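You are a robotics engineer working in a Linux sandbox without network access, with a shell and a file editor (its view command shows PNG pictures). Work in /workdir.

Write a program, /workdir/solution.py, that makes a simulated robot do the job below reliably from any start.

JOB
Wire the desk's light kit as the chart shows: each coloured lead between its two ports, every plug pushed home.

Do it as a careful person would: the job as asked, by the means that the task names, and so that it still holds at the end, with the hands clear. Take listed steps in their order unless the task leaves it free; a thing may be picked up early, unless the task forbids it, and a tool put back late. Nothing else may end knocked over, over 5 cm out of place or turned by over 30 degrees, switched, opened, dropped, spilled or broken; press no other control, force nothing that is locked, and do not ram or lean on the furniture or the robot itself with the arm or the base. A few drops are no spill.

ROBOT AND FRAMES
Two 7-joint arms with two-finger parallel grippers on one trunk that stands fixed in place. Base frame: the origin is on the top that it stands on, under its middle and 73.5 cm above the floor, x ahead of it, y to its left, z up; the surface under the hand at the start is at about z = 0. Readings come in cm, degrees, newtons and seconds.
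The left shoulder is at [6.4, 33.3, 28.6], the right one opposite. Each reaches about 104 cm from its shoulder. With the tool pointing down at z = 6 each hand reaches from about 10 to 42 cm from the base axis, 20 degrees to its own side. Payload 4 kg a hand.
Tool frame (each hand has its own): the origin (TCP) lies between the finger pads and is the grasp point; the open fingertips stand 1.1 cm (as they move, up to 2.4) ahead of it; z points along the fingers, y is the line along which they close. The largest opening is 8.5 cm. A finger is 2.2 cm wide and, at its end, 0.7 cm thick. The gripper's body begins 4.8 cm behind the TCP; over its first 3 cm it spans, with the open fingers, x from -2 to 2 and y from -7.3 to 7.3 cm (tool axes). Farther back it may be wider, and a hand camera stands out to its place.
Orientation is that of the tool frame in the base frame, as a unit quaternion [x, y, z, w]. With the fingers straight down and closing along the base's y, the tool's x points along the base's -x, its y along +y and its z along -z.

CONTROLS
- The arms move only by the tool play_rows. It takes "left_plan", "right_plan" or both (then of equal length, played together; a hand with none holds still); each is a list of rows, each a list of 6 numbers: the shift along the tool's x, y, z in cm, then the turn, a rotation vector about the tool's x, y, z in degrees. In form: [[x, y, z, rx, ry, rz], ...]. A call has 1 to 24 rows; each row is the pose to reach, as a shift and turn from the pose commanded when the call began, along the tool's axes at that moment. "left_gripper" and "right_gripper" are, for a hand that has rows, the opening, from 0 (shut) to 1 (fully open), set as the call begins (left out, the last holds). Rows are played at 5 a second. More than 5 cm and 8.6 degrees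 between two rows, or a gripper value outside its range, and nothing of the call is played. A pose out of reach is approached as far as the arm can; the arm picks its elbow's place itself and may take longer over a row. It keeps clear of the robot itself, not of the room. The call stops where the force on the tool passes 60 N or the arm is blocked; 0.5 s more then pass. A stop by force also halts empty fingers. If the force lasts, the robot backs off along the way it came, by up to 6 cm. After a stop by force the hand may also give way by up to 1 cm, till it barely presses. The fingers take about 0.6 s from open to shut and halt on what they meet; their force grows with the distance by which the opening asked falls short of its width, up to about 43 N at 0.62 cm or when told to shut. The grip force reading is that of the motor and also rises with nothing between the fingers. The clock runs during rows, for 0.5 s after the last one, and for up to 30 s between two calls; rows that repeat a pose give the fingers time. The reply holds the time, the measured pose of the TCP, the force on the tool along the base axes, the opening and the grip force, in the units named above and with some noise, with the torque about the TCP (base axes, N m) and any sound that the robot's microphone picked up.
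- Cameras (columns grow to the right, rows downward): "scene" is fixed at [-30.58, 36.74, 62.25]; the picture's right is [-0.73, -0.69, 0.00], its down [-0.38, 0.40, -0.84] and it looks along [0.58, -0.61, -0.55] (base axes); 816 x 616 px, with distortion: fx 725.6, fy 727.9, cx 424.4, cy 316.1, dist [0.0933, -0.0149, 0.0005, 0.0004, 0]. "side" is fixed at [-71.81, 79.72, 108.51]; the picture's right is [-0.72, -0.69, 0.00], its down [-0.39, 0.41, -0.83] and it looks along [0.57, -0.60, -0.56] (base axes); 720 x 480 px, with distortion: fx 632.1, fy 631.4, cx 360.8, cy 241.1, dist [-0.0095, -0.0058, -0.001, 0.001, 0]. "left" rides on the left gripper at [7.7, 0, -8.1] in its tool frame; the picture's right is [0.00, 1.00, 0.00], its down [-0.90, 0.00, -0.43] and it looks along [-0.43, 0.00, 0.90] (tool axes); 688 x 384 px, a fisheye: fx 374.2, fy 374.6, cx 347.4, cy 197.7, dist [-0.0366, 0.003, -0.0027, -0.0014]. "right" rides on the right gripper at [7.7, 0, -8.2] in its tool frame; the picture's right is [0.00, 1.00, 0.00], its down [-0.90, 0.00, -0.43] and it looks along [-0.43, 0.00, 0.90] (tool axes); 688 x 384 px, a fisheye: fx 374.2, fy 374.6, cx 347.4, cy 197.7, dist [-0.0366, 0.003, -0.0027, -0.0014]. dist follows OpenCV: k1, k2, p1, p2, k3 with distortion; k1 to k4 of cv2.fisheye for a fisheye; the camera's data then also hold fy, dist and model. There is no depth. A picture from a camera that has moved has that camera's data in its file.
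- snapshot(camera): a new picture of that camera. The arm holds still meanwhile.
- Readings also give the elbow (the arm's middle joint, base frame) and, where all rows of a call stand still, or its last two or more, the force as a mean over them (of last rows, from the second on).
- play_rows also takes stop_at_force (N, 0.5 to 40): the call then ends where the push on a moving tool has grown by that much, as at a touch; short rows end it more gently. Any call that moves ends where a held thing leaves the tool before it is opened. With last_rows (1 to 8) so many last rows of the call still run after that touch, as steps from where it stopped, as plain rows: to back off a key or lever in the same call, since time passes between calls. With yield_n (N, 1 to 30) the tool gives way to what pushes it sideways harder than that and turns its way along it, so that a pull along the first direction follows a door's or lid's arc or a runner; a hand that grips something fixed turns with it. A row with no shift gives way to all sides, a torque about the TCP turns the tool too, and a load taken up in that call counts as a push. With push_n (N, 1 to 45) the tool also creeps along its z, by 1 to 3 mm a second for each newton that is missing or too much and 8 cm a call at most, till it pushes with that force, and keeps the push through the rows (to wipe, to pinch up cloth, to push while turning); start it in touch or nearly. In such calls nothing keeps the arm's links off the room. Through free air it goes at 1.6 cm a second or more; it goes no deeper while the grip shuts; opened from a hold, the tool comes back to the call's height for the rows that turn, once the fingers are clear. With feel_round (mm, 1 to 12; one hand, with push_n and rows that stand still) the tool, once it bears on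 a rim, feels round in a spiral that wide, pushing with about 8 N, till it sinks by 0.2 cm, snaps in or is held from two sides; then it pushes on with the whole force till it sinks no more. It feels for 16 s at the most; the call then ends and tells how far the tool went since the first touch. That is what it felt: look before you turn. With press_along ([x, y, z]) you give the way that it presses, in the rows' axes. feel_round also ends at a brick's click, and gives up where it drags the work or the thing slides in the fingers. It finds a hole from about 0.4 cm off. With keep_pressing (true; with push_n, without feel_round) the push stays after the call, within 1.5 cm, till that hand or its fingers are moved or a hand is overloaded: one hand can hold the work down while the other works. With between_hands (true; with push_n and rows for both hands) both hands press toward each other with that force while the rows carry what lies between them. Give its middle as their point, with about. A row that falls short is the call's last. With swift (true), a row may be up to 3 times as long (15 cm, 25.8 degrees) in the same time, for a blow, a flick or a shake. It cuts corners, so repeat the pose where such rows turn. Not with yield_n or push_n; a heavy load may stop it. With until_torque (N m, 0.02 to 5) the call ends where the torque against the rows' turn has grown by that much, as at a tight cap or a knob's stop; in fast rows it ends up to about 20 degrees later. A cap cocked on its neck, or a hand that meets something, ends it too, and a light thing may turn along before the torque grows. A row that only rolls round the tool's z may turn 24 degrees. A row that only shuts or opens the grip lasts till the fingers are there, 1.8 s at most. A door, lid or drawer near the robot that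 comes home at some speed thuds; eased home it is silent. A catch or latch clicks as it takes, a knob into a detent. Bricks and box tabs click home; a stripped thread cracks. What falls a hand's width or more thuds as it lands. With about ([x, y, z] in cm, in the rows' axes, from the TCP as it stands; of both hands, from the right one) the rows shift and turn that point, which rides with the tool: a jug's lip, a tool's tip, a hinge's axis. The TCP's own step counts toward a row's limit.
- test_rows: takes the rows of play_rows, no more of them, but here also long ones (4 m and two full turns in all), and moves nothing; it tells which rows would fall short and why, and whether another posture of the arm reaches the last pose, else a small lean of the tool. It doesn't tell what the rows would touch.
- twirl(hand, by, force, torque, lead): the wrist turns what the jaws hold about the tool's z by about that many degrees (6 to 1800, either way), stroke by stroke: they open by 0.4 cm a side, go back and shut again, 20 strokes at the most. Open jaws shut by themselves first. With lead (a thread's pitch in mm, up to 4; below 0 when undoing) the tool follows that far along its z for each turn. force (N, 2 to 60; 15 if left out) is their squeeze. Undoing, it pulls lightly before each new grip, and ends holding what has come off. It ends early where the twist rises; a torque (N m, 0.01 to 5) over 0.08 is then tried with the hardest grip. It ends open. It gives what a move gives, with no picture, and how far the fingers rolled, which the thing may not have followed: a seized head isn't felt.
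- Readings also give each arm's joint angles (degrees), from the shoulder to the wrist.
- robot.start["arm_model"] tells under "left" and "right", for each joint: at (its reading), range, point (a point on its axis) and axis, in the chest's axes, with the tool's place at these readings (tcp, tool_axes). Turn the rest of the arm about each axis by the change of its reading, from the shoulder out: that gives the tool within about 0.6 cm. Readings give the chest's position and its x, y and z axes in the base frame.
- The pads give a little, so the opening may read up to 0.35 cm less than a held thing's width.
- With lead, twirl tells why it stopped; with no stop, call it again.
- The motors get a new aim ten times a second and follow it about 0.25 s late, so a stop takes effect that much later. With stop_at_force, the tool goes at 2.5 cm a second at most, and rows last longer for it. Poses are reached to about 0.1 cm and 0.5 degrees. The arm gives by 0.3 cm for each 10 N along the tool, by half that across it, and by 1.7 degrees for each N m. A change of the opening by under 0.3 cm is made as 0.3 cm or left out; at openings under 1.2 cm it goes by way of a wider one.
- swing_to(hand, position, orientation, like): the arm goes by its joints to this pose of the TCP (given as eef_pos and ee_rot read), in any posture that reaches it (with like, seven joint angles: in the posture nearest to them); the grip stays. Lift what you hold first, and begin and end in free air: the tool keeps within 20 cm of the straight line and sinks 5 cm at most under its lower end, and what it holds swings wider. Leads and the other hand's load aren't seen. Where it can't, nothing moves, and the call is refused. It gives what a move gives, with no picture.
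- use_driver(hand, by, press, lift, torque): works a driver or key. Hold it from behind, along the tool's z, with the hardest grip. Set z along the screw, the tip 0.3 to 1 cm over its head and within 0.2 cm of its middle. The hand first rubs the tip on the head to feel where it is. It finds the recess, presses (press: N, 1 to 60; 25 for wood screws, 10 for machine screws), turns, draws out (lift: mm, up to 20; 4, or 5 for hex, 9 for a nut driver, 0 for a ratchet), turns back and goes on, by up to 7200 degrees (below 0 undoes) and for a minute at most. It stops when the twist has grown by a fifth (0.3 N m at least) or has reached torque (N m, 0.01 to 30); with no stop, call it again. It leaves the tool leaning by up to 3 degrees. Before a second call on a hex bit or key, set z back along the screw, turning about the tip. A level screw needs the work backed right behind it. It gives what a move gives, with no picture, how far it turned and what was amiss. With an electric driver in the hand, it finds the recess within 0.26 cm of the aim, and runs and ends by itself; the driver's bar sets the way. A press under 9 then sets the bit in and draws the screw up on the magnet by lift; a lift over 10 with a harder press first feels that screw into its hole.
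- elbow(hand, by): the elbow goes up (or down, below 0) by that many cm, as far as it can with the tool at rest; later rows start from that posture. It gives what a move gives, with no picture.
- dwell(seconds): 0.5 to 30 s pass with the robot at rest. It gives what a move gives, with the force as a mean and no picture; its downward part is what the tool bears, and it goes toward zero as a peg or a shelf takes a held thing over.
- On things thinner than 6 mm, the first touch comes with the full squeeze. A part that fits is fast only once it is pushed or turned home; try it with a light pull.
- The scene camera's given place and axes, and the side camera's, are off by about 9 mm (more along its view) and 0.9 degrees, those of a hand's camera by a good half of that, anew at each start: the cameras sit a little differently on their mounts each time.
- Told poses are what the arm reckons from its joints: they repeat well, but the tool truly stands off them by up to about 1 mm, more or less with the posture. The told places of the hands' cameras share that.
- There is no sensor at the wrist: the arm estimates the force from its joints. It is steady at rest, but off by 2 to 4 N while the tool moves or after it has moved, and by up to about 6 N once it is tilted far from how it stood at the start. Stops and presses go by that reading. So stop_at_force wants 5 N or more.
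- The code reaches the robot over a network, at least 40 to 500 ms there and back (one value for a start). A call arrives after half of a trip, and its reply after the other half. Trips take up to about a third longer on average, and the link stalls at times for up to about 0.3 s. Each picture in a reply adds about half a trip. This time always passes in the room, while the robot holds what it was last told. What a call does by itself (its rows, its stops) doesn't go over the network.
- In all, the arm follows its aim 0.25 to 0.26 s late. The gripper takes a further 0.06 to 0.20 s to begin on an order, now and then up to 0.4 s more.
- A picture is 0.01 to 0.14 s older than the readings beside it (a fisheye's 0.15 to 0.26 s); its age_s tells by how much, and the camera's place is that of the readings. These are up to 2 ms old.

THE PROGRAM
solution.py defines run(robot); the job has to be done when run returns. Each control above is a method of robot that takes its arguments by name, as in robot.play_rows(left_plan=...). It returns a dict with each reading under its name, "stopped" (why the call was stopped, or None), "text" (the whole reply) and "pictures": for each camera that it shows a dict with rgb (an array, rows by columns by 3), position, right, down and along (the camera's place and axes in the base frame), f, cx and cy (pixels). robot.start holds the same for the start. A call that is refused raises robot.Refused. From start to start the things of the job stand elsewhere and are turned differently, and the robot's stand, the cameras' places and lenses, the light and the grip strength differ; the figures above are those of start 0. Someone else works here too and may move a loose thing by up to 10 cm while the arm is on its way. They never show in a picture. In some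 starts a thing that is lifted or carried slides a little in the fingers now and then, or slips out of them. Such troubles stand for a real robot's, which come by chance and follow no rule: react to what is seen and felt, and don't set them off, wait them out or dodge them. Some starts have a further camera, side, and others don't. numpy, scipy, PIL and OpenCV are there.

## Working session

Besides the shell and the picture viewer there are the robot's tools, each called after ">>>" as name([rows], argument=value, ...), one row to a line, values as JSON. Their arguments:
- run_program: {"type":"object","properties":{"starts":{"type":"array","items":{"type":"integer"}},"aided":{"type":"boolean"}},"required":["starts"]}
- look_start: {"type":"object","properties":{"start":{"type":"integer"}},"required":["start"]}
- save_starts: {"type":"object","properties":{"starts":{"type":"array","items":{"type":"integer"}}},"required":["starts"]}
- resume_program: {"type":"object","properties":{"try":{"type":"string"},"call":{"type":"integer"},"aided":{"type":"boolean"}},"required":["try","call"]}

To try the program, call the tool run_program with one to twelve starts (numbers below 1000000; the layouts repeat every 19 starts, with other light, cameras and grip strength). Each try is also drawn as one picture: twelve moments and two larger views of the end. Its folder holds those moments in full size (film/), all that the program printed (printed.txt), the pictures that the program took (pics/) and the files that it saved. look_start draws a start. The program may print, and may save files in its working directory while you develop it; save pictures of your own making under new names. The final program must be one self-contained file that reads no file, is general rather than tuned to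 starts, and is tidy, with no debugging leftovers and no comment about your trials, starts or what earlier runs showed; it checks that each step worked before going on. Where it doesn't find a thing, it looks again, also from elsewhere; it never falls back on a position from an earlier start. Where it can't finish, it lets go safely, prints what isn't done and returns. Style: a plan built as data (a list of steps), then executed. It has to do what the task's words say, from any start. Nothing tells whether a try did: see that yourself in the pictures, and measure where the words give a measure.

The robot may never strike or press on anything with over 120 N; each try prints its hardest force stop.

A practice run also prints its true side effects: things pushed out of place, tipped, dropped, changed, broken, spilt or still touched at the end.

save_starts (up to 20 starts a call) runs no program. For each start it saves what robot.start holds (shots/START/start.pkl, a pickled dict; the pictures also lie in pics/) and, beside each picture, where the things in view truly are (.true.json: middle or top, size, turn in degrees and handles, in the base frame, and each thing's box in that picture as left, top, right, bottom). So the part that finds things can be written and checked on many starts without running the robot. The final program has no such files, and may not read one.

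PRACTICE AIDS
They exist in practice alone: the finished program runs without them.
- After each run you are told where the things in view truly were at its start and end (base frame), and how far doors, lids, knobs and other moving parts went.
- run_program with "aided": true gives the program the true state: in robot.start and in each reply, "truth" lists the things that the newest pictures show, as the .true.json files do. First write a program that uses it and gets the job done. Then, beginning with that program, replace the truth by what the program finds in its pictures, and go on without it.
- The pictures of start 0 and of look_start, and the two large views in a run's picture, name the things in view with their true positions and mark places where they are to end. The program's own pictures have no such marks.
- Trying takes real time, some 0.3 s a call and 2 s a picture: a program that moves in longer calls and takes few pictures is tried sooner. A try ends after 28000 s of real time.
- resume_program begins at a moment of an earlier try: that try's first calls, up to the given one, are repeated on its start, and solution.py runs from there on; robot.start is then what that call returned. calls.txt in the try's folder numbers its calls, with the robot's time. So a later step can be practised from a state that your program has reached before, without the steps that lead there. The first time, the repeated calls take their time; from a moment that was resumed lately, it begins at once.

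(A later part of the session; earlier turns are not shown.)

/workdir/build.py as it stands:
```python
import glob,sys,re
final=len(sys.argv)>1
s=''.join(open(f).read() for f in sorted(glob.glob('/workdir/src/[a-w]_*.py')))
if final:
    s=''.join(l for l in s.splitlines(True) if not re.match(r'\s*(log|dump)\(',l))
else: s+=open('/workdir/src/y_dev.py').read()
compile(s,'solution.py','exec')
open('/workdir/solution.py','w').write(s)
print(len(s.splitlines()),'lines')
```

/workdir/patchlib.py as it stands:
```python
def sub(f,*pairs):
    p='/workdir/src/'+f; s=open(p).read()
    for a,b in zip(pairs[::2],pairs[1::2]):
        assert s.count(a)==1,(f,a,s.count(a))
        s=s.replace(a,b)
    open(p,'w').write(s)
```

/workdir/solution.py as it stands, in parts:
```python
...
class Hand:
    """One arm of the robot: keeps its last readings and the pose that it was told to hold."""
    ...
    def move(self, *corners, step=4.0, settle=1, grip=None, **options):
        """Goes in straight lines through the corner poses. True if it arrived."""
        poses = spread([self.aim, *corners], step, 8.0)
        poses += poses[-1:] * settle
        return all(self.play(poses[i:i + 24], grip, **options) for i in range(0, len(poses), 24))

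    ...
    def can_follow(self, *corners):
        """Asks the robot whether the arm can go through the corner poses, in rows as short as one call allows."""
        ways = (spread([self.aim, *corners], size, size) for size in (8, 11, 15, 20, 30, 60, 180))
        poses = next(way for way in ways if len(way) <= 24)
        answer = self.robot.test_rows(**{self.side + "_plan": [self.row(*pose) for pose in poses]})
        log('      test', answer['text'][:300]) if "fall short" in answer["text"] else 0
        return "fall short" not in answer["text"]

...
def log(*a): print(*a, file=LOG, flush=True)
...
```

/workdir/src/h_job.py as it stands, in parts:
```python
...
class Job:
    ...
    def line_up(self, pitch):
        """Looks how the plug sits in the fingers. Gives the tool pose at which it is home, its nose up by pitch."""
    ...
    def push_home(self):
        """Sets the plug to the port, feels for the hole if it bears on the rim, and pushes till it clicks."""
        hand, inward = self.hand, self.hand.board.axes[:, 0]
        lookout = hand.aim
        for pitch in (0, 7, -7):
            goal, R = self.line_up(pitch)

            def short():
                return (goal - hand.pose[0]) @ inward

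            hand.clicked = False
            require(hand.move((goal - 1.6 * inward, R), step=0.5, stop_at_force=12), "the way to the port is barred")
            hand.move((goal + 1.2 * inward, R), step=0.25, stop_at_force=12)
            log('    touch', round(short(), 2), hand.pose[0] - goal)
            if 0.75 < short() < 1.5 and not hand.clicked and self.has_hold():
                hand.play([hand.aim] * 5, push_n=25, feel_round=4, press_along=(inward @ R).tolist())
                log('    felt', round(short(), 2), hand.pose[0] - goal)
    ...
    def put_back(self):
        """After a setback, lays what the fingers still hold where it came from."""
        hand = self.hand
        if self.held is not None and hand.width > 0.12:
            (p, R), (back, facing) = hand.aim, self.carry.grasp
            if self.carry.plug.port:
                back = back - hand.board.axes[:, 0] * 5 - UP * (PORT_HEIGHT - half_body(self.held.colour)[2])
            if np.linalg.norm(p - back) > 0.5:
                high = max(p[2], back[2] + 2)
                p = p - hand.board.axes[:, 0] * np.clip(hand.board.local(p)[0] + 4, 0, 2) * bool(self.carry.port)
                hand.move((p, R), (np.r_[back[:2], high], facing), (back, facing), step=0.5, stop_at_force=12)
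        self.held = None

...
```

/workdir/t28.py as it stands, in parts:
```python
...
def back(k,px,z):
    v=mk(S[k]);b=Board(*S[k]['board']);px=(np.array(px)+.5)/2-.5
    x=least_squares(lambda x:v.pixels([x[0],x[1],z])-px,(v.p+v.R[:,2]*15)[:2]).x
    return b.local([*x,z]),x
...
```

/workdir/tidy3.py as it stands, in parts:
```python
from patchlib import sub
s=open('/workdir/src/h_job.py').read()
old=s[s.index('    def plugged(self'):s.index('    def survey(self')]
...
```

```bash
cd /workdir; for d in runs/025_start* runs/026_start*; do echo $d; grep -E "CARRY|FAULT|    touch|    felt|    pushed|    held|SETBACK" $d/log.txt | cut -c1-120 | head -70; done | head -230
```

```text
runs/025_start13
CARRY red POWER 12 V right [20.47 17.8   0.7 ] 75 grasp [20.39 17.51  2.47] [ 0.  0. -1.] REV goal [30.66  1.29  5.47] N
    held [-0.06 -0.   -0.06] [0. 0. 0.] 0.99 believed [27.39  1.27  6.34]
    touch 0.58 [-0.58 -0.08 -0.03]
    pushed -0.05 [ 0.05 -0.07 -0.  ] True
CARRY red DIMMER IN right [ 18.93 -10.     0.7 ] -70 grasp [18.79 -9.6   2.58] [ 0.02 -0.07 -1.  ] REV goal [30.54 -6.46
    held [-0.05 -0.   -0.05] [0. 0. 0.] 0.98 believed [27.42 -6.5   6.27]
    touch 0.41 [-0.41 -0.01 -0.02]
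    pushed -0.01 [ 0.01 -0.03  0.02] True
CARRY black POWER USB left [ 17.88 -14.46   0.6 ] -71 grasp [ 17.78 -14.17   2.45] [ 0.  0. -1.] REV goal [30.72  7.3   
FAULT tilt -13
    held [-0.16  0.   -0.18] [0. 0. 0.] 0.93 believed [27.38  7.34  6.28]
    touch 0.99 [-0.99  0.04 -0.05]
    felt -0.22 [ 0.22 -0.05  0.05]
    pushed 0.09 [-0.09 -0.   -0.23] True
CARRY black PAD right [15.77 20.7   0.6 ] 95 grasp [15.83 20.05  2.6 ] [-0.02  0.17 -0.98] REV goal [30.29 16.04  5.7 ] 
FAULT tilt 14
    held [ 0.06 -0.   -0.05] [0. 0. 0.] 0.92 believed [27.29 16.04  6.28]
    touch 0.6 [-0.6   0.02 -0.02]
    pushed 0.56 [-0.56  0.07  0.07] False
    pushed 0.52 [-0.52  0.09  0.08] False
    pushed 0.5 [-0.5   0.12  0.11] False
    held [ 0.1   0.   -0.05] [0. 0. 0.] 0.91 believed [27.3  16.02  6.39]
    touch 0.67 [-0.67 -0.05  0.04]
    pushed 0.6 [-0.6   0.05  0.1 ] False
    pushed 0.57 [-0.57  0.07  0.12] False
    pushed 0.55 [-0.55  0.09  0.12] False
    held [ 0.03 -0.   -0.08] [0. 0. 0.] 0.92 believed [27.36 16.05  6.35]
    touch 0.52 [-0.52  0.07 -0.02]
    pushed 0.43 [-0.43  0.11 -0.04] False
    pushed 0.39 [-0.39  0.16 -0.09] False
    pushed 0.35 [-0.35  0.21 -0.15] False
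SETBACK push_home the plug did not go in
CARRY black PAD right [15.6  20.69  0.6 ] 93 grasp [15.63 20.04  2.6 ] [-0.01  0.17 -0.98] REV goal [30.29 16.04  5.7 ] 
    held [-0.02  0.   -0.  ] [0. 0. 0.] 0.97 believed [27.27 16.    6.28]
    touch 0.39 [-0.39 -0.04  0.03]
    pushed -0.13 [0.13 0.01 0.02] True
CARRY blue STRIP left [ 26.15 -34.96   0.7 ] -82 grasp [ 26.06 -34.32   2.62] [ 0.02 -0.17 -0.98] REV goal [ 30.43 -28.1
    held [-0.01  0.   -0.08] [0. 0. 0.] 0.99 believed [ 27.47 -28.14   6.29]
    touch 0.47 [-0.47  0.08 -0.03]
    pushed -0.09 [ 0.09  0.04 -0.04] True
CARRY blue DIMMER B left [ 27.52 -13.32   0.7 ] 46 grasp [ 27.15 -13.7    2.59] [ 0.08  0.09 -0.99] REV goal [ 30.52 -15
FAULT tilt -15
    held [ 0.13 -0.   -0.13] [0. 0. 0.] 0.92 believed [ 27.38 -15.44   6.32]
    touch 0.74 [-0.74  0.04 -0.33]
    pushed 0.51 [-0.51  0.02 -0.32] False
    pushed 0.48 [-0.48  0.02 -0.29] False
    pushed 0.37 [-0.37  0.02 -0.26] False
    held [ 0.1  -0.   -0.14] [0. 0. 0.] 0.92 believed [ 27.55 -15.5    6.66]
    touch 0.74 [-0.74 -0.01 -0.1 ]
    pushed 0.7 [-0.7  -0.03  0.03] False
    pushed 0.54 [-0.54 -0.04 -0.24] False
    pushed 0.12 [-0.12 -0.   -0.59] False
    held [-0.42  0.    0.  ] [0. 0. 0.] 0.79 believed [ 27.48 -15.43   6.36]
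    touch 0.91 [-0.91 -0.05  0.04]
    felt 0.45 [-0.45  0.07 -0.37]
    pushed 0.64 [-0.64  0.02 -0.61] False
    pushed 0.6 [-0.6   0.01 -0.59] False
    pushed 0.53 [-0.53 -0.   -0.64] False
SETBACK push_home the plug did not go in
CARRY blue DIMMER B left [ 27.22 -13.5    0.7 ] 37 grasp [ 26.88 -13.76   2.54] [ 0.06  0.04 -1.  ] REV goal [ 30.62 -15
    held [ 0.03 -0.   -0.07] [0. 0. 0.] 0.99 believed [ 27.49 -15.49   6.27]
    touch 0.33 [-0.33  0.03 -0.03]
    pushed -0.1 [ 0.1   0.03 -0.04] True
CARRY yellow DIMMER A left [15.   -5.28  0.7 ] 85 grasp [14.98 -5.58  2.47] [ 0.  0. -1.] REV goal [ 30.74 -10.95   5.47
    held [-0.04  0.   -0.07] [0. 0. 0.] 0.92 believed [ 27.44 -10.98   6.32]
    touch 0.5 [-0.5   0.02 -0.05]
    pushed 0.01 [-0.01  0.02 -0.02] True
CARRY yellow SPOT left [ 20.32 -27.63   0.7 ] -84 grasp [ 20.3  -27.4    2.58] [-0.01  0.07 -1.  ] REV goal [ 30.82 -21.
FAULT tilt 14
    held [ 0.01 -0.   -0.08] [0. 0. 0.] 0.87 believed [ 27.48 -21.92   6.24]
runs/025_start2
CARRY blue DIMMER B left [ 24.11 -12.2    0.7 ] 77 grasp [ 24.05 -12.49   2.47] [ 0.  0. -1.] REV goal [ 30.74 -15.4    
FAULT tilt 14
    held [ 0.08  0.   -0.09] [0. 0. 0.] 0.95 believed [ 27.45 -15.41   6.31]
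    touch 0.73 [-0.73 -0.   -0.06]
    pushed 0.63 [-0.63 -0.03 -0.01] False
    pushed 0.19 [-0.18 -0.09  0.  ] False
    pushed -0.58 [ 0.59 -0.14  0.08] False
SETBACK push_home the plug slid in the fingers instead of going in
CARRY blue STRIP left [ 23.75 -37.01   0.7 ] -68 grasp [ 23.55 -36.52   2.59] [ 0.05 -0.11 -0.99] REV goal [ 30.54 -28.0
FAULT tilt -17
SETBACK pinch the fingers came down on something
CARRY blue STRIP left [ 23.71 -36.99   0.7 ] -68 grasp [ 23.51 -36.5    2.59] [ 0.05 -0.11 -0.99] REV goal [ 30.54 -28.0
    held [ 0.02  0.   -0.06] [0. 0. 0.] 0.96 believed [ 27.51 -28.02   6.26]
    touch 0.4 [-0.4   0.03 -0.03]
    pushed -0.07 [ 0.07 -0.   -0.02] True
CARRY blue DIMMER B left [ 23.33 -13.36   0.7 ] 59 grasp [ 23.17 -13.62   2.47] [ 0.  0. -1.] REV goal [ 30.74 -15.4    
    held [-0.02 -0.   -0.05] [0. 0. 0.] 0.98 believed [ 27.46 -15.44   6.26]
    touch 0.44 [-0.44 -0.    0.02]
    pushed -0.01 [ 0.01 -0.   -0.01] True
CARRY black None left [29.31 18.49  0.6 ] 75 grasp [25.5   6.05  2.42] [ 0.  0. -1.] REV goal [19.66  3.08  2.57] [25.5 
CARRY black PAD left [25.47 14.65  0.6 ] 64 grasp [25.28 14.26  2.52] [ 0.03  0.06 -1.  ] REV goal [30.55 16.1   5.62] N
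FAULT tilt 14
    held [ 0.12 -0.   -0.07] [0. 0. 0.] 0.95 believed [27.45 16.06  6.26]
    touch 0.65 [-0.65  0.08 -0.05]
    pushed 0.12 [-0.12  0.05 -0.11] False
    pushed -0.55 [ 0.55  0.1  -0.02] False
    pushed -0.88 [0.88 0.1  0.  ] False
SETBACK push_home the plug slid in the fingers instead of going in
CARRY black POWER USB left [24.74 -8.93  0.6 ] -55 grasp [24.57 -8.68  2.45] [ 0.  0. -1.] REV goal [30.7   7.35  5.55] 
FAULT tilt -17
    held [-0.34 -0.   -0.18] [0. 0. 0.] 0.87 believed [27.37  7.3   6.29]
    touch 1.16 [-1.16 -0.02 -0.01]
    felt 0.7 [-0.7  -0.02 -0.2 ]
    pushed 0.07 [-0.07 -0.01 -0.63] False
    pushed -0.33 [ 0.33 -0.01 -0.65] False
    pushed -0.33 [ 0.33 -0.01 -0.65] False
SETBACK push_home the plug slid in the fingers instead of going in
CARRY black POWER USB left [24.19 -8.    0.6 ] -59 grasp [24.04 -7.74  2.45] [ 0.  0. -1.] REV goal [30.7   7.35  5.55] 
    held [-0.12 -0.   -0.04] [0. 0. 0.] 0.98 believed [27.45  7.34  6.3 ]
    touch 0.43 [-0.43 -0.03 -0.02]
    pushed -0.02 [ 0.02 -0.02 -0.04] True
CARRY black PAD right [20.23 20.75  0.6 ] 72 grasp [20.13 20.47  2.45] [ 0.  0. -1.] REV goal [30.63 16.06  5.55] None 0
    held [-0.12 -0.   -0.05] [0. 0. 0.] 0.99 believed [27.32 16.05  6.29]
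    touch 0.38 [-0.38 -0.05 -0.05]
    pushed -0.14 [ 0.14 -0.02 -0.05] True
CARRY red DIMMER IN left [ 16.3  -17.95   0.7 ] -60 grasp [ 16.15 -17.69   2.47] [ 0.  0. -1.] REV goal [30.73 -6.4   5.
    held [-0.03 -0.   -0.02] [0. 0. 0.] 0.98 believed [27.39 -6.37  6.25]
    touch 0.43 [-0.43  0.01  0.06]
    pushed -0.03 [ 0.03 -0.    0.04] True
CARRY yellow DIMMER A left [18.47 -8.55  0.7 ] 62 grasp [18.33 -8.82  2.47] [ 0.  0. -1.] REV goal [ 30.74 -10.9    5.47
    held [ 0.   -0.   -0.07] [0. 0. 0.] 0.89 believed [ 27.5  -10.88   6.31]
    touch 0.42 [-0.42  0.03 -0.03]
    pushed -0.02 [ 0.02 -0.01 -0.04] True
CARRY red POWER 12 V left [11.89  6.2   0.7 ] 122 grasp [12.05  5.94  2.47] [ 0.  0. -1.] REV goal [30.71  1.35  5.47] N
FAULT tilt -13
SETBACK pinch the fingers came down on something
CARRY yellow SPOT left [ 15.19 -26.17   0.7 ] -109 grasp [ 15.53 -25.2    2.7 ] [-0.11 -0.32 -0.94] REV goal [ 30.03 -21
FAULT tilt -15
SETBACK pinch the fingers came down on something
CARRY red POWER 12 V left [11.87  6.25  0.7 ] 121 grasp [12.03  5.99  2.47] [ 0.  0. -1.] REV goal [30.71  1.35  5.47] N
    held [-0.01 -0.   -0.03] [0. 0. 0.] 0.96 believed [27.39  1.37  6.3 ]
    touch 0.44 [-0.44 -0.04 -0.05]
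    pushed -0.02 [ 0.02 -0.03 -0.04] True
CARRY yellow SPOT left [ 15.2  -26.16   0.7 ] -109 grasp [ 15.53 -25.19   2.7 ] [-0.11 -0.32 -0.94] REV goal [ 30.03 -21
    held [ 0.05  0.   -0.06] [0. 0. 0.] 0.93 believed [ 27.45 -21.94   6.29]
    touch 0.39 [-0.39  0.01  0.03]
    pushed -0.09 [ 0.09 -0.02  0.01] True
runs/025_start3
CARRY red DIMMER IN left [22.57 -3.45  0.7 ] -67 grasp [22.45 -3.18  2.47] [ 0.  0. -1.] REV goal [30.67 -6.47  5.47] No
    held [ 0.03  0.   -0.06] [0. 0. 0.] 0.99 believed [27.32 -6.45  6.3 ]
    touch 0.43 [-0.43  0.01 -0.02]
    pushed -0.04 [ 0.04 -0.05 -0.01] True
CARRY red POWER 12 V left [18.39 10.14  0.7 ] 94 grasp [18.42  9.71  2.57] [-0.    0.07 -1.  ] REV goal [30.53  1.28  5.
FAULT tilt -15
SETBACK pinch the fingers came down on something
CARRY red POWER 12 V left [18.42 10.17  0.7 ] 94 grasp [18.44  9.74  2.57] [-0.    0.07 -1.  ] REV goal [30.53  1.28  5.
    held [-0.05  0.   -0.04] [0. 0. 0.] 0.97 believed [27.33  1.34  6.29]
    touch 0.4 [-0.4  -0.06  0.  ]
    pushed -0.09 [ 0.09 -0.08 -0.01] True
CARRY blue None left [ 27.51 -37.43   0.7 ] -79 grasp [ 24.64 -27.86   2.42] [ 0.  0. -1.] FWD goal [ 22.23 -27.5    2.5
CARRY blue STRIP left [ 22.56 -37.44   0.7 ] -93 grasp [ 22.59 -36.91   2.59] [-0.01 -0.12 -0.99] REV goal [ 30.44 -28.1
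    held [-0.02 -0.   -0.05] [0. 0. 0.] 0.99 believed [ 27.35 -28.18   6.3 ]
    touch 0.48 [-0.48 -0.   -0.01]
    pushed 0.01 [-0.01  0.01 -0.02] True
CARRY blue DIMMER B left [ 28.41 -14.02   0.7 ] 39 grasp [ 27.79 -14.52   2.67] [ 0.19  0.15 -0.97] REV goal [ 30.18 -15
    held [-0.   -0.   -0.04] [0. 0. 0.] 0.99 believed [ 27.31 -15.48   6.3 ]
    touch 0.44 [-0.44 -0.02 -0.03]
    pushed -0.03 [ 0.03 -0.03 -0.04] True
CARRY yellow DIMMER A left [15.78 -6.24  0.7 ] 66 grasp [15.65 -6.51  2.47] [ 0.  0. -1.] REV goal [ 30.67 -10.97   5.47
    held [-0.05  0.   -0.06] [0. 0. 0.] 0.91 believed [ 27.37 -10.98   6.29]
    touch 0.48 [-0.48 -0.05 -0.03]
    pushed 0.01 [-0.01 -0.02 -0.02] True
CARRY yellow SPOT left [ 14.61 -26.06   0.7 ] -108 grasp [ 14.92 -25.08   2.7 ] [-0.1  -0.33 -0.94] FWD goal [ 29.94 -21
    held [0.16 0.   0.05] [0. 0. 0.] 0.72 believed [ 21.94 -21.93   6.27]
    touch 0.34 [-0.34  0.01  0.14]
    pushed 0.17 [-0.17 -0.03  0.15] False
    pushed -0.21 [ 0.21 -0.03  0.07] True
CARRY black POWER USB left [ 17.38 -17.03   0.6 ] -65 grasp [ 17.2  -16.63   2.52] [ 0.03 -0.06 -1.  ] REV goal [30.53  
FAULT tilt -17
    held [-0.22  0.   -0.18] [0. 0. 0.] 0.92 believed [27.41  7.27  6.28]
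    touch 1.06 [-1.06 -0.01 -0.01]
    felt 0.64 [-0.64 -0.03 -0.22]
    pushed 0.32 [-0.32 -0.03 -0.55] False
    pushed -0.51 [ 0.51 -0.03 -0.56] False
    pushed -0.54 [ 0.54 -0.04 -0.55] False
CARRY black PAD right [11.75 19.16  0.6 ] 114 grasp [12.12 18.31  2.66] [-0.12  0.27 -0.96] REV goal [30.1  16.    5.76]
FAULT tilt 14
    held [-0.04 -0.   -0.14] [0. 0. 0.] 0.89 believed [27.5  15.97  6.25]
    touch 0.72 [-0.72  0.03 -0.03]
    pushed 0.64 [-0.64  0.09 -0.01] False
    pushed -0.12 [0.12 0.25 0.05] False
    pushed -0.71 [0.71 0.29 0.26] False
SETBACK push_home the plug slid in the fingers instead of going in
CARRY black POWER USB right [29.7  5.3  0.6] -1 grasp [29.05  5.31  2.6 ] [ 0.17 -0.   -0.98] REV goal [30.38  7.25  5.7
    held [-0.08  0.   -0.  ] [0. 0. 0.] 0.94 believed [27.44  7.27  6.26]
    touch 0.37 [-0.37 -0.03  0.01]
    pushed -0.07 [ 0.07 -0.03  0.01] True
CARRY black PAD right [11.52 19.12  0.6 ] 119 grasp [11.97 18.3   2.66] [-0.14  0.26 -0.96] REV goal [30.1  16.    5.76]
    held [ 0.06  0.   -0.04] [0. 0. 0.] 0.92 believed [27.41 16.03  6.31]
    touch 0.43 [-0.43 -0.03 -0.04]
    pushed -0.14 [0.14 0.03 0.  ] True
runs/025_start4
CARRY black PAD left [23.6   3.72  0.6 ] 44 grasp [23.38  3.51  2.45] [ 0.  0. -1.] REV goal [30.72 16.02  5.55] None 0.
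FAULT tilt -15
    held [-0.32 -0.   -0.19] [0. 0. 0.] 0.88 believed [27.43 15.98  6.32]
    touch 1.24 [-1.24 -0.01 -0.03]
    felt 0.05 [-0.05  0.03 -0.06]
    pushed 0.32 [-0.32  0.07 -0.32] True
CARRY blue STRIP left [ 19.67 -38.03   0.7 ] -90 grasp [ 19.67 -37.6    2.54] [ 0.   -0.07 -1.  ] REV goal [ 30.59 -28.1
FAULT tilt -13
SETBACK pinch the fingers came down on something
CARRY blue DIMMER B left [ 26.42 -14.6    0.7 ] 57 grasp [ 26.13 -15.05   2.59] [ 0.07  0.1  -0.99] REV goal [ 30.49 -15
    held [ 0.02 -0.   -0.05] [0. 0. 0.] 0.97 believed [ 27.44 -15.5    6.31]
    touch 0.42 [-0.42  0.04 -0.02]
    pushed -0.04 [ 0.04  0.02 -0.01] True
CARRY blue STRIP left [ 18.94 -32.54   0.7 ] -86 grasp [ 18.91 -32.11   2.54] [ 0.   -0.07 -1.  ] REV goal [ 30.59 -28.1
    held [ 0.   -0.    0.01] [0. 0. 0.] 0.96 believed [ 27.47 -28.12   6.31]
    touch 0.45 [-0.45  0.1   0.06]
    pushed -0.03 [0.03 0.06 0.03] True
CARRY yellow DIMMER A left [19.44 -3.83  0.7 ] 72 grasp [19.35 -4.12  2.47] [ 0.  0. -1.] REV goal [ 30.72 -10.98   5.47
    held [-0.01 -0.   -0.05] [0. 0. 0.] 0.89 believed [ 27.44 -11.     6.29]
    touch 0.59 [-0.59  0.05 -0.01]
    pushed 0.01 [-0.01  0.05 -0.02] True
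CARRY yellow SPOT left [ 19.11 -27.81   0.7 ] -91 grasp [ 19.13 -27.02   2.67] [-0.   -0.24 -0.97] REV goal [ 30.23 -21.
    held [-0.08  0.   -0.04] [0. 0. 0.] 0.88 believed [ 27.46 -21.96   6.26]
    touch 0.95 [-0.95  0.04 -0.04]
    felt -0.07 [0.07 0.05 0.09]
    pushed -0.0 [ 0.    0.04 -0.01] True
CARRY red DIMMER IN left [  6.98 -18.28   0.7 ] -97 grasp [  7.09 -17.38   2.69] [-0.03 -0.29 -0.96] REV goal [30.11 -6.
FAULT tilt 14
    held [-0.   -0.   -0.03] [0. 0. 0.] 0.95 believed [27.43 -6.49  6.31]
    touch 0.7 [-0.7  -0.   -0.05]
    pushed 0.58 [-0.58 -0.06  0.01] False
    pushed 0.55 [-0.55 -0.06  0.03] False
    held [-0.04 -0.   -0.02] [0. 0. 0.] 0.94 believed [27.46 -6.41  6.25]
    touch 0.86 [-0.86 -0.04 -0.02]
    felt 0.25 [-0.25 -0.09  0.77]
    pushed 0.32 [-0.32  0.04  0.64] False
```

```bash
cd /workdir; python - <<'E'
from patchlib import sub
sub('h_job.py',
'''            goal, R = self.line_up(pitch)
''','''            goal, R = self.line_up(pitch)
            if not hand.can_follow((goal - 1.6 * inward, R), (goal, R)):
                continue
''',
'''        """After a setback, lays what the fingers still hold where it came from."""
''','''        """After a setback, lays what the fingers still hold where it came from, or else on the desk right below."""
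''',
'''                hand.move((p, R), (np.r_[back[:2], high], facing), (back, facing), step=0.5, stop_at_force=12)
''','''                if not hand.move((p, R), (np.r_[back[:2], high], facing), (back, facing), step=0.5, stop_at_force=12):
                    hand.move((np.r_[hand.aim[0][:2], back[2]], hand.aim[1]), step=0.4, stop_at_force=7)
''')
E
python build.py; cat >> solution.py <<'E'

# fault injection (dev only)
import inspect
N = Counter()
_cf, _mv = Hand.can_follow, Hand.move
def cf(self, *c):
    who = inspect.stack()[1].function
    N[who] += 1
    ok = _cf(self, *c)
    if (who == "push_home" and N[who] in (1, 3, 4, 6, 7, 8)) or (who == "take_aim" and N[who] == 6):
        log("FAULT can_follow", who, N[who]); return False
    return ok
def mv(self, *c, **k):
    who = inspect.stack()[1].function
    if who == "put_back" and len(c) == 3:
        log("FAULT way back"); return False
    return _mv(self, *c, **k)
Hand.can_follow, Hand.move = cf, mv
E
sed -n '/def push_home/,/def let_go/p' solution.py | cut -c1-130
```

```text
1692 lines
    def push_home(self):
        """Sets the plug to the port, feels for the hole if it bears on the rim, and pushes till it clicks."""
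        hand, inward = self.hand, self.hand.board.axes[:, 0]
        lookout = hand.aim
        for pitch in (0, 7, -7):
            goal, R = self.line_up(pitch)
            if not hand.can_follow((goal - 1.6 * inward, R), (goal, R)):
                continue

            def short():
                return (goal - hand.pose[0]) @ inward

            hand.clicked = False
            require(hand.move((goal - 1.6 * inward, R), step=0.5, stop_at_force=12), "the way to the port is barred")
            hand.move((goal + 1.2 * inward, R), step=0.25, stop_at_force=12)
            log('    touch', round(short(), 2), hand.pose[0] - goal)
            if 0.75 < short() < 1.5 and not hand.clicked and self.has_hold():
                hand.play([hand.aim] * 5, push_n=25, feel_round=4, press_along=(inward @ R).tolist())
                log('    felt', round(short(), 2), hand.pose[0] - goal)
            # The arm gives, so the push grows with the distance by which it is sent past the port. A stop by force
            # draws the hand back a little, so there is one firm push even if the plug has clicked already.
            seat = hand.pose[0] + short() * inward
            for past in (1.3, 1.9, 2.5):
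                if short() < 0.85 and self.has_hold() and -hand.force @ inward < 34:
                    hand.move((seat + past * inward, R), step=0.15, stop_at_force=36)
                    log('    pushed', round(short(), 2), hand.pose[0] - goal, hand.clicked)
                if hand.clicked:
                    break
            hand.move((seat - short() * inward, R), settle=0)
            require(self.has_hold(), "it slipped out of the fingers")
            self.clicks[self.carry.port] += hand.clicked
            # Without a click, a plug is let go only if it seems to be fully in and holds against a light pull.
            deep, drawn_out = short() < 0.1, (seat - (short() + 2.5) * inward, R)
            if hand.clicked or (deep and not hand.move(drawn_out, step=0.15, stop_at_force=8)):
                self.held = None
                return
            require(not deep, "the plug slid in the fingers instead of going in")
            require(hand.move(drawn_out, lookout, step=0.4, stop_at_force=30), "the plug is stuck")
        raise Setback("the plug did not go in")

    def put_back(self):
        """After a setback, lays what the fingers still hold where it came from, or else on the desk right below."""
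        hand = self.hand
        if self.held is not None and hand.width > 0.12:
            (p, R), (back, facing) = hand.aim, self.carry.grasp
            if self.carry.plug.port:
                back = back - hand.board.axes[:, 0] * 5 - UP * (PORT_HEIGHT - half_body(self.held.colour)[2])
            if np.linalg.norm(p - back) > 0.5:
                high = max(p[2], back[2] + 2)
                p = p - hand.board.axes[:, 0] * np.clip(hand.board.local(p)[0] + 4, 0, 2) * bool(self.carry.port)
                if not hand.move((p, R), (np.r_[back[:2], high], facing), (back, facing), step=0.5, stop_at_force=12):
                    hand.move((np.r_[hand.aim[0][:2], back[2]], hand.aim[1]), step=0.4, stop_at_force=7)
        self.held = None

    def let_go(self):
```

>>> run_program(starts=[18,4,10], aided=true)

```text
start 18: the program ran to its end; ended at 856 s after 450 calls; force stops 0; side effects: none; picture: runs/035_start18/film.png
truly, at the start (base frame, cm): black lead middle [26.5, -3.4, 0.3]; black plug middle [28.5, 8.9, 0.6], turned -14.0 degrees; black plug middle [30.1, -15.4, 0.6], turned -159.0 degrees; red lead middle [15.7, -3.6, 0.3]; red plug middle [21.4, 7.5, 0.7], turned -32.0 degrees; red plug middle [15.3, -16.1, 0.7], turned -177.0 degrees; yellow lead middle [17.3, -32.0, 0.3]; yellow plug middle [22.2, -20.5, 0.7], turned -28.0 degrees; yellow plug middle [17.8, -44.5, 0.7], turned -173.0 degrees; blue lead middle [24.6, -35.1, 0.3]; blue plug middle [28.5, -23.2, 0.7], turned -23.0 degrees; blue plug middle [26.1, -47.5, 0.7], turned -169.0 degrees; amber bulb middle [41.5, -61.3, 4.7], turned -90.0 degrees; white bulb middle [33.5, -61.3, 4.7], turned -90.0 degrees; amber bulb middle [25.5, -61.3, 4.7], turned -90.0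 degrees; bulb holder middle [29.5, -61.3, 1.3], turned -90.0 degrees
truly, at the end (base frame, cm): black lead middle [23.9, 1.6, 3.0]; black plug middle [31.0, 6.0, 3.7], turned -90.0 degrees; black plug middle [31.0, -2.8, 3.7], turned -90.0 degrees; red lead middle [23.9, -12.6, 3.0]; red plug middle [31.0, -8.8, 3.7], turned -90.0 degrees; red plug middle [31.0, -16.5, 3.7], turned -90.0 degrees; yellow lead middle [24.1, -26.0, 3.4]; yellow plug middle [31.0, -21.0, 3.7], turned -91.0 degrees; yellow plug middle [31.0, -32.0, 3.8], turned -90.0 degrees; blue lead middle [24.4, -31.9, 2.7]; blue plug middle [31.0, -25.5, 3.7], turned -90.0 degrees; blue plug middle [31.0, -38.1, 3.6], turned -90.0 degrees; amber bulb middle [25.5, -61.3, 4.7], turned -90.0 degrees; white bulb middle [33.5, -61.3, 4.7], turned -90.0 degrees; white bulb middle [17.5, -61.3, 4.7], turned -90.0 degrees; amber bulb middle [41.5, -61.3, 4.7], turned -90.0 degrees
push_home: the plug did not go in
push_home: the plug did not go in
take_aim: the arm can't follow the corrected way
take_aim: the arm can't follow the corrected way
All four leads are wired as the chart shows, with every plug home.

start 4: the program ran to its end; ended at 710 s after 351 calls; force stops 0; side effects: none; picture: runs/035_start4/film.png
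truly, at the start (base frame, cm): black lead middle [15.2, -5.8, 0.3]; black plug middle [23.5, 3.5, 0.6], turned -46.0 degrees; black plug middle [11.7, -17.8, 0.6], turned 168.0 degrees; red lead middle [9.0, -6.1, 0.3]; red plug middle [16.2, 4.1, 0.7], turned -40.0 degrees; red plug middle [6.9, -18.4, 0.7], turned 175.0 degrees; yellow lead middle [16.4, -16.0, 0.3]; yellow plug middle [19.4, -3.9, 0.7], turned -19.0 degrees; yellow plug middle [18.8, -28.3, 0.7], turned -164.0 degrees; blue lead middle [20.8, -25.4, 0.3]; blue plug middle [26.4, -14.7, 0.7], turned -33.0 degrees; blue plug middle [19.6, -38.1, 0.7], turned -179.0 degrees; amber bulb middle [41.5, -51.3, 4.7], turned -90.0 degrees; white bulb middle [33.5, -51.3, 4.7], turned -90.0 degrees; amber bulb middle [25.5, -51.3, 4.7], turned -90.0 degrees; end cap middle [42.5, -57.8, 1.4], turned -90.0 degrees
truly, at the end (base frame, cm): black lead middle [23.9, 11.6, 2.8]; black plug middle [30.9, 16.0, 3.6], turned -89.0 degrees; black plug middle [31.0, 7.2, 3.7], turned -90.0 degrees; red lead middle [23.9, -2.6, 3.0]; red plug middle [31.0, 1.2, 3.7], turned -90.0 degrees; red plug middle [31.0, -6.5, 3.7], turned -90.0 degrees; yellow lead middle [24.1, -16.5, 3.1]; yellow plug middle [31.0, -11.0, 3.7], turned -90.0 degrees; yellow plug middle [31.0, -22.0, 3.7], turned -90.0 degrees; blue lead middle [24.5, -21.0, 2.9]; blue plug middle [31.0, -15.5, 3.7], turned -90.0 degrees; blue plug middle [31.0, -28.1, 3.7], turned -90.0 degrees; amber bulb middle [25.5, -51.3, 4.7], turned -90.0 degrees; white bulb middle [33.5, -51.3, 4.7], turned -90.0 degrees; white bulb middle [17.5, -51.3, 4.7], turned -90.0 degrees; amber bulb middle [41.5, -51.3, 4.7], turned -90.0 degrees
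push_home: the plug did not go in
push_home: the plug did not go in
take_aim: the arm can't follow the corrected way
All four leads are wired as the chart shows, with every plug home.

start 10: the program ran to its end; ended at 834 s after 383 calls; force stops 0; side effects: none; picture: runs/035_start10/film.png
truly, at the start (base frame, cm): black lead middle [12.2, 0.8, 0.3]; black plug middle [13.8, 13.2, 0.6], turned -10.0 degrees; black plug middle [15.9, -11.1, 0.7], turned -158.0 degrees; red lead middle [18.4, 6.2, 0.3]; red plug middle [18.1, 18.7, 0.7], turned -3.0 degrees; red plug middle [24.0, -4.9, 0.7], turned -149.0 degrees; yellow lead middle [14.2, -15.3, 0.3]; yellow plug middle [17.9, -3.4, 0.7], turned -22.0 degrees; yellow plug middle [15.9, -27.7, 0.7], turned -168.0 degrees; blue lead middle [22.8, -26.0, 0.3]; blue plug middle [26.1, -13.9, 0.7], turned -20.0 degrees; blue plug middle [24.9, -38.3, 0.7], turned -166.0 degrees; amber bulb middle [41.5, -51.3, 4.7], turned -90.0 degrees; white bulb middle [33.5, -51.3, 4.7], turned -90.0 degrees; amber bulb middle [25.5, -51.3, 4.7], turned -90.0 degrees; bulb holder middle [29.5, -51.3, 1.3], turned -90.0 degrees
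truly, at the end (base frame, cm): black lead middle [23.9, 11.6, 3.0]; black plug middle [31.0, 16.0, 3.7], turned -90.0 degrees; black plug middle [31.0, 7.2, 3.7], turned -90.0 degrees; red lead middle [24.0, -2.8, 3.0]; red plug middle [31.0, 1.2, 3.7], turned -90.0 degrees; red plug middle [31.0, -6.5, 3.7], turned -90.0 degrees; yellow lead middle [24.1, -16.5, 3.0]; yellow plug middle [31.0, -11.0, 3.7], turned -90.0 degrees; yellow plug middle [31.0, -22.0, 3.7], turned -90.0 degrees; blue lead middle [24.4, -21.7, 2.9]; blue plug middle [31.0, -15.5, 3.7], turned -90.0 degrees; blue plug middle [31.0, -28.1, 3.7], turned -90.0 degrees; amber bulb middle [25.5, -51.3, 4.7], turned -90.0 degrees; white bulb middle [33.5, -51.3, 4.7], turned -90.0 degrees; white bulb middle [17.5, -51.3, 4.7], turned -90.0 degrees; amber bulb middle [41.5, -51.3, 4.7], turned -90.0 degrees
push_home: the plug slid in the fingers instead of going in
push_home: the plug did not go in
take_aim: the arm can't follow the corrected way
All four leads are wired as the chart shows, with every plug home.
```

```bash
cd /workdir; for s in 4 18 10; do echo == $s; grep -E "CARRY|FAULT|    touch|    felt|    pushed|SETBACK|      test|   port PAD" runs/035_start$s/log.txt | cut -c1-150 | head -48; done; grep -h -A3 "FAULT way back" runs/035_start*/log.txt | cut -c1-170; grep "SHOT" runs/035_start4/log.txt | tail -1 | cut -c1-600
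```

```text
== 4
   port PAD 0.01 -2.16 False
CARRY black PAD left [23.63  3.72  0.6 ] 44 grasp [23.41  3.51  2.45] [ 0.  0. -1.] REV goal [30.69 16.03  5.55] None 0.1 3.1 0 [  55.   22.   -6.  12
FAULT can_follow push_home 1
    touch 0.87 [-0.87  0.08 -0.21]
    felt 0.41 [-0.41  0.02 -0.25]
    pushed 0.12 [-0.12  0.04 -0.18] False
    pushed -0.09 [ 0.09  0.07 -0.18] True
   port PAD 0.8 -0.07 True
CARRY black None left [14.17 -0.46  0.6 ] -91 grasp [14.67 -0.9   2.99] [-0.2   0.18 -0.96] FWD goal [19.82  1.89  3.14] None 5.3 2.5 0.0 [  81.   33.
   port PAD 0.82 -0.04 True
CARRY black POWER USB left [18.94  2.06  0.6 ] -80 grasp [18.89  2.35  2.48] [ 0.  0. -1.] REV goal [30.69  7.28  5.58] None 1.5 2.6 0 [ 42.  25. -33.
FAULT can_follow push_home 3
FAULT can_follow push_home 4
    touch 0.89 [-0.89 -0.05  0.07]
    felt 0.28 [-0.28  0.    0.49]
    pushed 0.37 [-0.37  0.02  0.32] False
    pushed 0.29 [-0.29  0.01  0.32] False
SETBACK push_home the plug did not go in
FAULT way back
   port PAD 0.79 -0.05 True
CARRY black POWER USB left [27.72  5.52  0.6 ] -27 grasp [27.34  5.72  2.52] [ 0.06 -0.03 -1.  ] REV goal [30.56  7.28  5.62] None 0.2 3.1 0 [ 37.  22
FAULT can_follow push_home 6
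FAULT can_follow push_home 7
FAULT can_follow push_home 8
SETBACK push_home the plug did not go in
FAULT way back
   port PAD 0.81 -0.07 True
CARRY black POWER USB left [27.65  5.39  0.6 ] -29 grasp [27.27  5.6   2.52] [ 0.06 -0.03 -1.  ] REV goal [30.56  7.28  5.62] None 0.2 3.1 0 [ 37.  22
    touch 0.4 [-0.4   0.01  0.01]
    pushed -0.05 [ 0.05 -0.01  0.02] True
   port PAD 0.76 -0.09 True
CARRY blue STRIP left [ 19.74 -38.07   0.7 ] -89 grasp [ 19.73 -37.65   2.54] [ 0.   -0.07 -1.  ] REV goal [ 30.6  -28.12   5.54] None 1.3 2.8 0 [77. 
FAULT can_follow take_aim 6
SETBACK take_aim the arm can't follow the corrected way
   port PAD 0.76 -0.06 True
CARRY blue DIMMER B left [ 26.45 -14.58   0.7 ] 57 grasp [ 26.16 -15.03   2.59] [ 0.07  0.1  -0.99] REV goal [ 30.48 -15.47   5.59] None 0.5 2.8 0 [  
    touch 0.53 [-0.53  0.03 -0.01]
    pushed -0.08 [ 0.08  0.03 -0.01] True
   port PAD 0.81 -0.06 True
CARRY blue STRIP left [ 20.67 -32.33   0.7 ] -85 grasp [ 20.63 -31.9    2.54] [ 0.01 -0.07 -1.  ] REV goal [ 30.6  -28.12   5.54] None 1.2 2.8 0 [74. 
    touch 0.54 [-0.54  0.09  0.  ]
    pushed -0.06 [0.06 0.06 0.01] True
   port PAD 0.79 -0.07 True
CARRY yellow DIMMER A left [19.51 -3.81  0.7 ] 72 grasp [19.42 -4.1   2.47] [ 0.  0. -1.] REV goal [ 30.71 -10.97   5.47] None 0.1 2.8 0 [  92.   29. 
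    touch 0.42 [-0.42  0.03  0.02]
    pushed -0.06 [0.06 0.04 0.01] True
   port PAD 0.78 -0.09 True
CARRY yellow SPOT left [ 19.15 -27.8    0.7 ] -91 grasp [ 19.16 -27.01   2.67] [-0.   -0.24 -0.97] REV goal [ 30.23 -21.97   5.67] None 1.3 2.8 0 [ 61
== 18
   port PAD 0.01 1.43 False
CARRY blue STRIP right [ 25.98 -47.51   0.7 ] -79 grasp [ 25.93 -47.23   2.62] [-0.03  0.17 -0.98] REV goal [ 30.71 -38.2    5.62] None 1.8 2.8 0 [-14
FAULT can_follow push_home 1
    touch 0.88 [-0.88  0.06 -0.14]
    felt -0.28 [0.28 0.05 0.06]
    pushed -0.11 [ 0.11  0.08 -0.11] True
   port PAD 0.01 -1.72 False
CARRY blue DIMMER B left [ 27.52 -23.54   0.7 ] 44 grasp [ 27.06 -23.99   2.62] [ 0.12  0.12 -0.98] REV goal [ 30.37 -25.56   5.62] None 1.5 2.8 0 [  
FAULT can_follow push_home 3
FAULT can_follow push_home 4
    touch 0.77 [-0.77 -0.06  0.14]
    felt 0.16 [-0.16  0.04  0.59]
    pushed 0.39 [-0.39  0.02  0.36] False
    pushed 0.36 [-0.36  0.04  0.38] False
    pushed 0.3 [-0.3   0.01  0.39] False
SETBACK push_home the plug did not go in
FAULT way back
   port PAD 0.03 1.21 False
CARRY blue DIMMER B left [ 27.38 -25.44   0.7 ] 24 grasp [ 26.99 -25.62   2.54] [ 0.06  0.03 -1.  ] REV goal [ 30.58 -25.56   5.54] None 0.3 2.8 0 [ 7
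FAULT can_follow push_home 6
FAULT can_follow push_home 7
FAULT can_follow push_home 8
SETBACK push_home the plug did not go in
FAULT way back
   port PAD 0.05 1.22 False
CARRY blue DIMMER B left [ 27.35 -25.5    0.7 ] 24 grasp [ 27.07 -25.62   2.47] [ 0.  0. -1.] REV goal [ 30.71 -25.56   5.47] None 0.3 2.8 0 [ 72.  52
    touch 0.52 [-0.52  0.04 -0.08]
    pushed -0.01 [ 0.01  0.02 -0.07] True
   port PAD 0.02 1.34 False
CARRY yellow DIMMER A left [ 22.18 -20.44   0.7 ] 63 grasp [ 22.04 -20.71   2.47] [ 0.  0. -1.] REV goal [ 30.71 -21.06   5.47] None 0.2 2.8 0 [  81. 
    touch 0.4 [-0.4   0.04  0.04]
    pushed -0.1 [0.1  0.   0.04] True
   port PAD 0.02 0.73 False
CARRY yellow None left [ 17.25 -37.13   0.7 ] -99 grasp [ 17.79 -36.8    2.98] [-0.23 -0.14 -0.96] REV goal [ 20.7  -38.33   3.13] None 8.5 2.2 0.0 [ 
FAULT can_follow take_aim 6
SETBACK take_aim the arm can't follow the corrected way
   port PAD 0.03 1.07 False
CARRY yellow None left [ 17.25 -37.16   0.7 ] -99 grasp [ 17.79 -36.82   2.98] [-0.23 -0.14 -0.96] FWD goal [ 16.98 -24.53   3.13] None 9.0 2.2 0.0 [ 
   port PAD 0.01 1.33 False
CARRY yellow None left [ 13.46 -29.84   0.7 ] -94 grasp [ 18.61 -18.98   2.58] [-0.17 -0.05 -0.98] FWD goal [ 21.37 -15.47   2.73] [ 18.32 -19.06   0.
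   port PAD 0.03 1.43 False
CARRY yellow None left [ 11.15 -25.27   0.7 ] -114 grasp [ 20.37 -16.27   3.27] [ 0.  0. -1.] FWD goal [ 22.93 -13.96   3.42] [ 20.37 -16.27   2.35] 7
   port PAD 0.03 1.23 False
CARRY yellow SPOT left [ 12.21 -22.08   0.7 ] -119 grasp [ 12.64 -21.28   2.69] [-0.14 -0.26 -0.96] REV goal [ 30.1  -32.06   5.69] None 4.1 2.8 0 [ 4
      test left hand would fall short: row 2, 3, 4, 5, 6, 7, 8, 9, 10, 11, 12, 13, 14, 15, 16, 17, 18, 19, 20, 21, 22 (row 2: the arm would meet the r
SETBACK take_aim the arm can't follow the corrected way
   port PAD 0.04 1.25 False
CARRY yellow SPOT left [ 12.24 -22.04   0.7 ] -119 grasp [ 12.75 -21.15   2.7 ] [-0.17 -0.3  -0.94] REV goal [ 29.98 -31.71   5.67] None 4.1 2.8 -10 [
== 10
   port PAD 0.02 -2.11 False
CARRY blue STRIP left [ 24.87 -38.34   0.7 ] -77 grasp [ 24.74 -37.82   2.59] [ 0.03 -0.12 -0.99] REV goal [ 30.45 -28.2    5.59] None 0.9 2.8 0 [74. 
FAULT can_follow push_home 1
    touch 0.54 [-0.54  0.09 -0.22]
    pushed 0.42 [-0.42  0.09 -0.21] False
    pushed 0.31 [-0.31  0.09 -0.19] False
    pushed -0.49 [ 0.49  0.08 -0.36] False
SETBACK push_home the plug slid in the fingers instead of going in
FAULT way back
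   port PAD 0.02 -2.08 False
CARRY blue DIMMER B left [ 25.3  -13.85   0.7 ] 43 grasp [ 25.08 -14.05   2.47] [ 0.  0. -1.] REV goal [ 30.7  -15.55   5.47] None 0.1 2.8 0 [ 80.  39
FAULT can_follow push_home 3
FAULT can_follow push_home 4
    touch 0.83 [-0.83 -0.01  0.05]
    felt 0.25 [-0.25  0.04  0.49]
    pushed 0.39 [-0.39  0.07  0.28] False
    pushed 0.29 [-0.29  0.08  0.28] False
    pushed -0.44 [0.44 0.06 0.1 ] True
   port PAD 0.03 -2.1 False
CARRY blue STRIP left [ 28.47 -29.03   0.7 ] -39 grasp [ 27.86 -28.53   2.67] [ 0.19 -0.15 -0.97] REV goal [ 30.2  -28.2    5.67] None 1.2 2.8 0 [ 72.
FAULT can_follow push_home 6
FAULT can_follow push_home 7
FAULT can_follow push_home 8
SETBACK push_home the plug did not go in
FAULT way back
   port PAD 0.02 -2.1 False
CARRY blue STRIP left [ 27.4  -28.33   0.7 ] -28 grasp [ 27.03 -28.13   2.54] [ 0.06 -0.03 -1.  ] REV goal [ 30.56 -28.2    5.54] None 0.4 2.8 0 [ 70.
    touch 0.68 [-0.68  0.12  0.07]
    pushed -0.08 [0.08 0.08 0.04] True
   port PAD 0.02 -2.1 False
CARRY red DIMMER IN left [24.04 -4.92  0.7 ] -59 grasp [23.88 -4.66  2.47] [ 0.  0. -1.] REV goal [30.71 -6.55  5.47] None 0.1 2.8 0 [ 45.  32. -28. 1
    touch 0.39 [-0.39  0.05  0.04]
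    pushed -0.08 [0.08 0.05 0.03] True
   port PAD 0.02 -2.09 False
CARRY black PAD right [13.63 13.46  0.6 ] 80 grasp [13.58 13.17  2.45] [ 0.  0. -1.] REV goal [30.68 16.02  5.55] None 0.8 3.1 0 [ 70.  35. -16.  98. 
FAULT can_follow take_aim 6
SETBACK take_aim the arm can't follow the corrected way
   port PAD 0.05 -2.04 False
CARRY black PAD right [13.52 13.56  0.6 ] 81 grasp [13.44 13.03  2.56] [ 0.02  0.12 -0.99] REV goal [30.44 16.02  5.66] None 0.4 3.1 0 [ 69.  30. -16.
    touch 0.47 [-0.47 -0.01  0.02]
    pushed -0.03 [0.03 0.05 0.  ] True
   port PAD 0.75 0.01 True
CARRY yellow SPOT left [ 15.77 -27.61   0.7 ] -78 grasp [ 15.47 -26.17   2.7 ] [ 0.07 -0.33 -0.94] FWD goal [ 29.52 -22.05   5.7 ] None 5.4 2.8 0 [ 55
    touch 0.28 [-0.28  0.07 -0.02]
    pushed -0.22 [0.22 0.03 0.  ] True
   port PAD 0.77 -0.02 True
CARRY yellow None left [18.43 -4.96  0.7 ] 96 grasp [ 18.77 -10.     2.42] [ 0.  0. -1.] REV goal [ 17.34 -12.52   2.57] [ 18.77 -10.     0.86] 2.5 1.
   port PAD 0.75 -0.01 True
FAULT way back
      play left 8 None [ 28.25 -28.11   2.59] [ 28.25 -28.25   2.79] F [-0.6, 0.5, -1.0] w 1.35 None  157.7
 step let_go left 158
      play left 3 2.8 [ 28.25 -28.11   2.59] [ 28.25 -28.25   2.81] F [-0.6, 0.6, -1.0] w 2.83 None  159.4
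--
FAULT way back
      play left 15 None [ 26.6  -28.2    2.67] [ 26.58 -28.17   2.68] F [0.0, -0.5, -0.4] w 1.35 None  276.8
 step let_go left 277
      play left 3 2.8 [ 26.6  -28.2    2.67] [ 26.58 -28.17   2.68] F [0.1, -0.8, -0.7] w 2.83 None  278.7
--
FAULT way back
      play left 15 None [ 26.77 -25.56   2.62] [ 26.79 -25.52   2.66] F [-1.1, -1.5, -0.7] w 1.36 None  228.2
 step let_go left 228
      play left 3 2.8 [ 26.77 -25.56   2.62] [ 26.78 -25.53   2.65] F [-1.0, -1.5, -0.6] w 2.85 None  229.6
--
FAULT way back
      play left 16 None [ 26.98 -25.56   2.54] [ 26.99 -25.56   2.61] F [-0.4, 1.1, 1.0] w 1.36 None  266.8
 step let_go left 267
      play left 3 2.8 [ 26.98 -25.56   2.54] [ 26.98 -25.56   2.49] F [0.2, 0.7, -2.2] w 2.85 None  268.2
--
FAULT way back
      play left 16 None [27.09  7.28  2.48] [27.1   7.33  2.49] F [-2.1, -2.9, -0.7] w 1.68 None  261.0
 step let_go left 261
      play left 3 2.6799999999999997 [27.09  7.28  2.48] [27.1   7.33  2.49] F [-2.3, -2.7, -1.2] w 2.67 None  262.6
--
FAULT way back
      play left 16 None [26.96  7.28  2.52] [27.    7.27  2.53] F [0.5, -2.0, 0.3] w 1.68 None  306.2
 step let_go left 306
      play left 3 3.0999999999999996 [26.96  7.28  2.52] [27.01  7.26  2.52] F [0.3, -2.1, 0.5] w 3.08 None  308.0
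    SHOT 65 survey [('bla', [30.9, 16.0, 3.6], 1, 93), ('bla', [31.0, 7.2, 3.7], 0, 90), ('red', [31.0, 1.2, 3.7], 0, 90), ('red', [31.0, -6.5, 3.7], 0, 90), ('yel', [31.0, -11.0, 3.7], 0, 90), ('yel', [31.0, -22.0, 3.7], 0, 90), ('blu', [31.0, -15.5, 3.7], 0, 91), ('blu', [31.0, -28.1, 3.7], 0, 90)]
```

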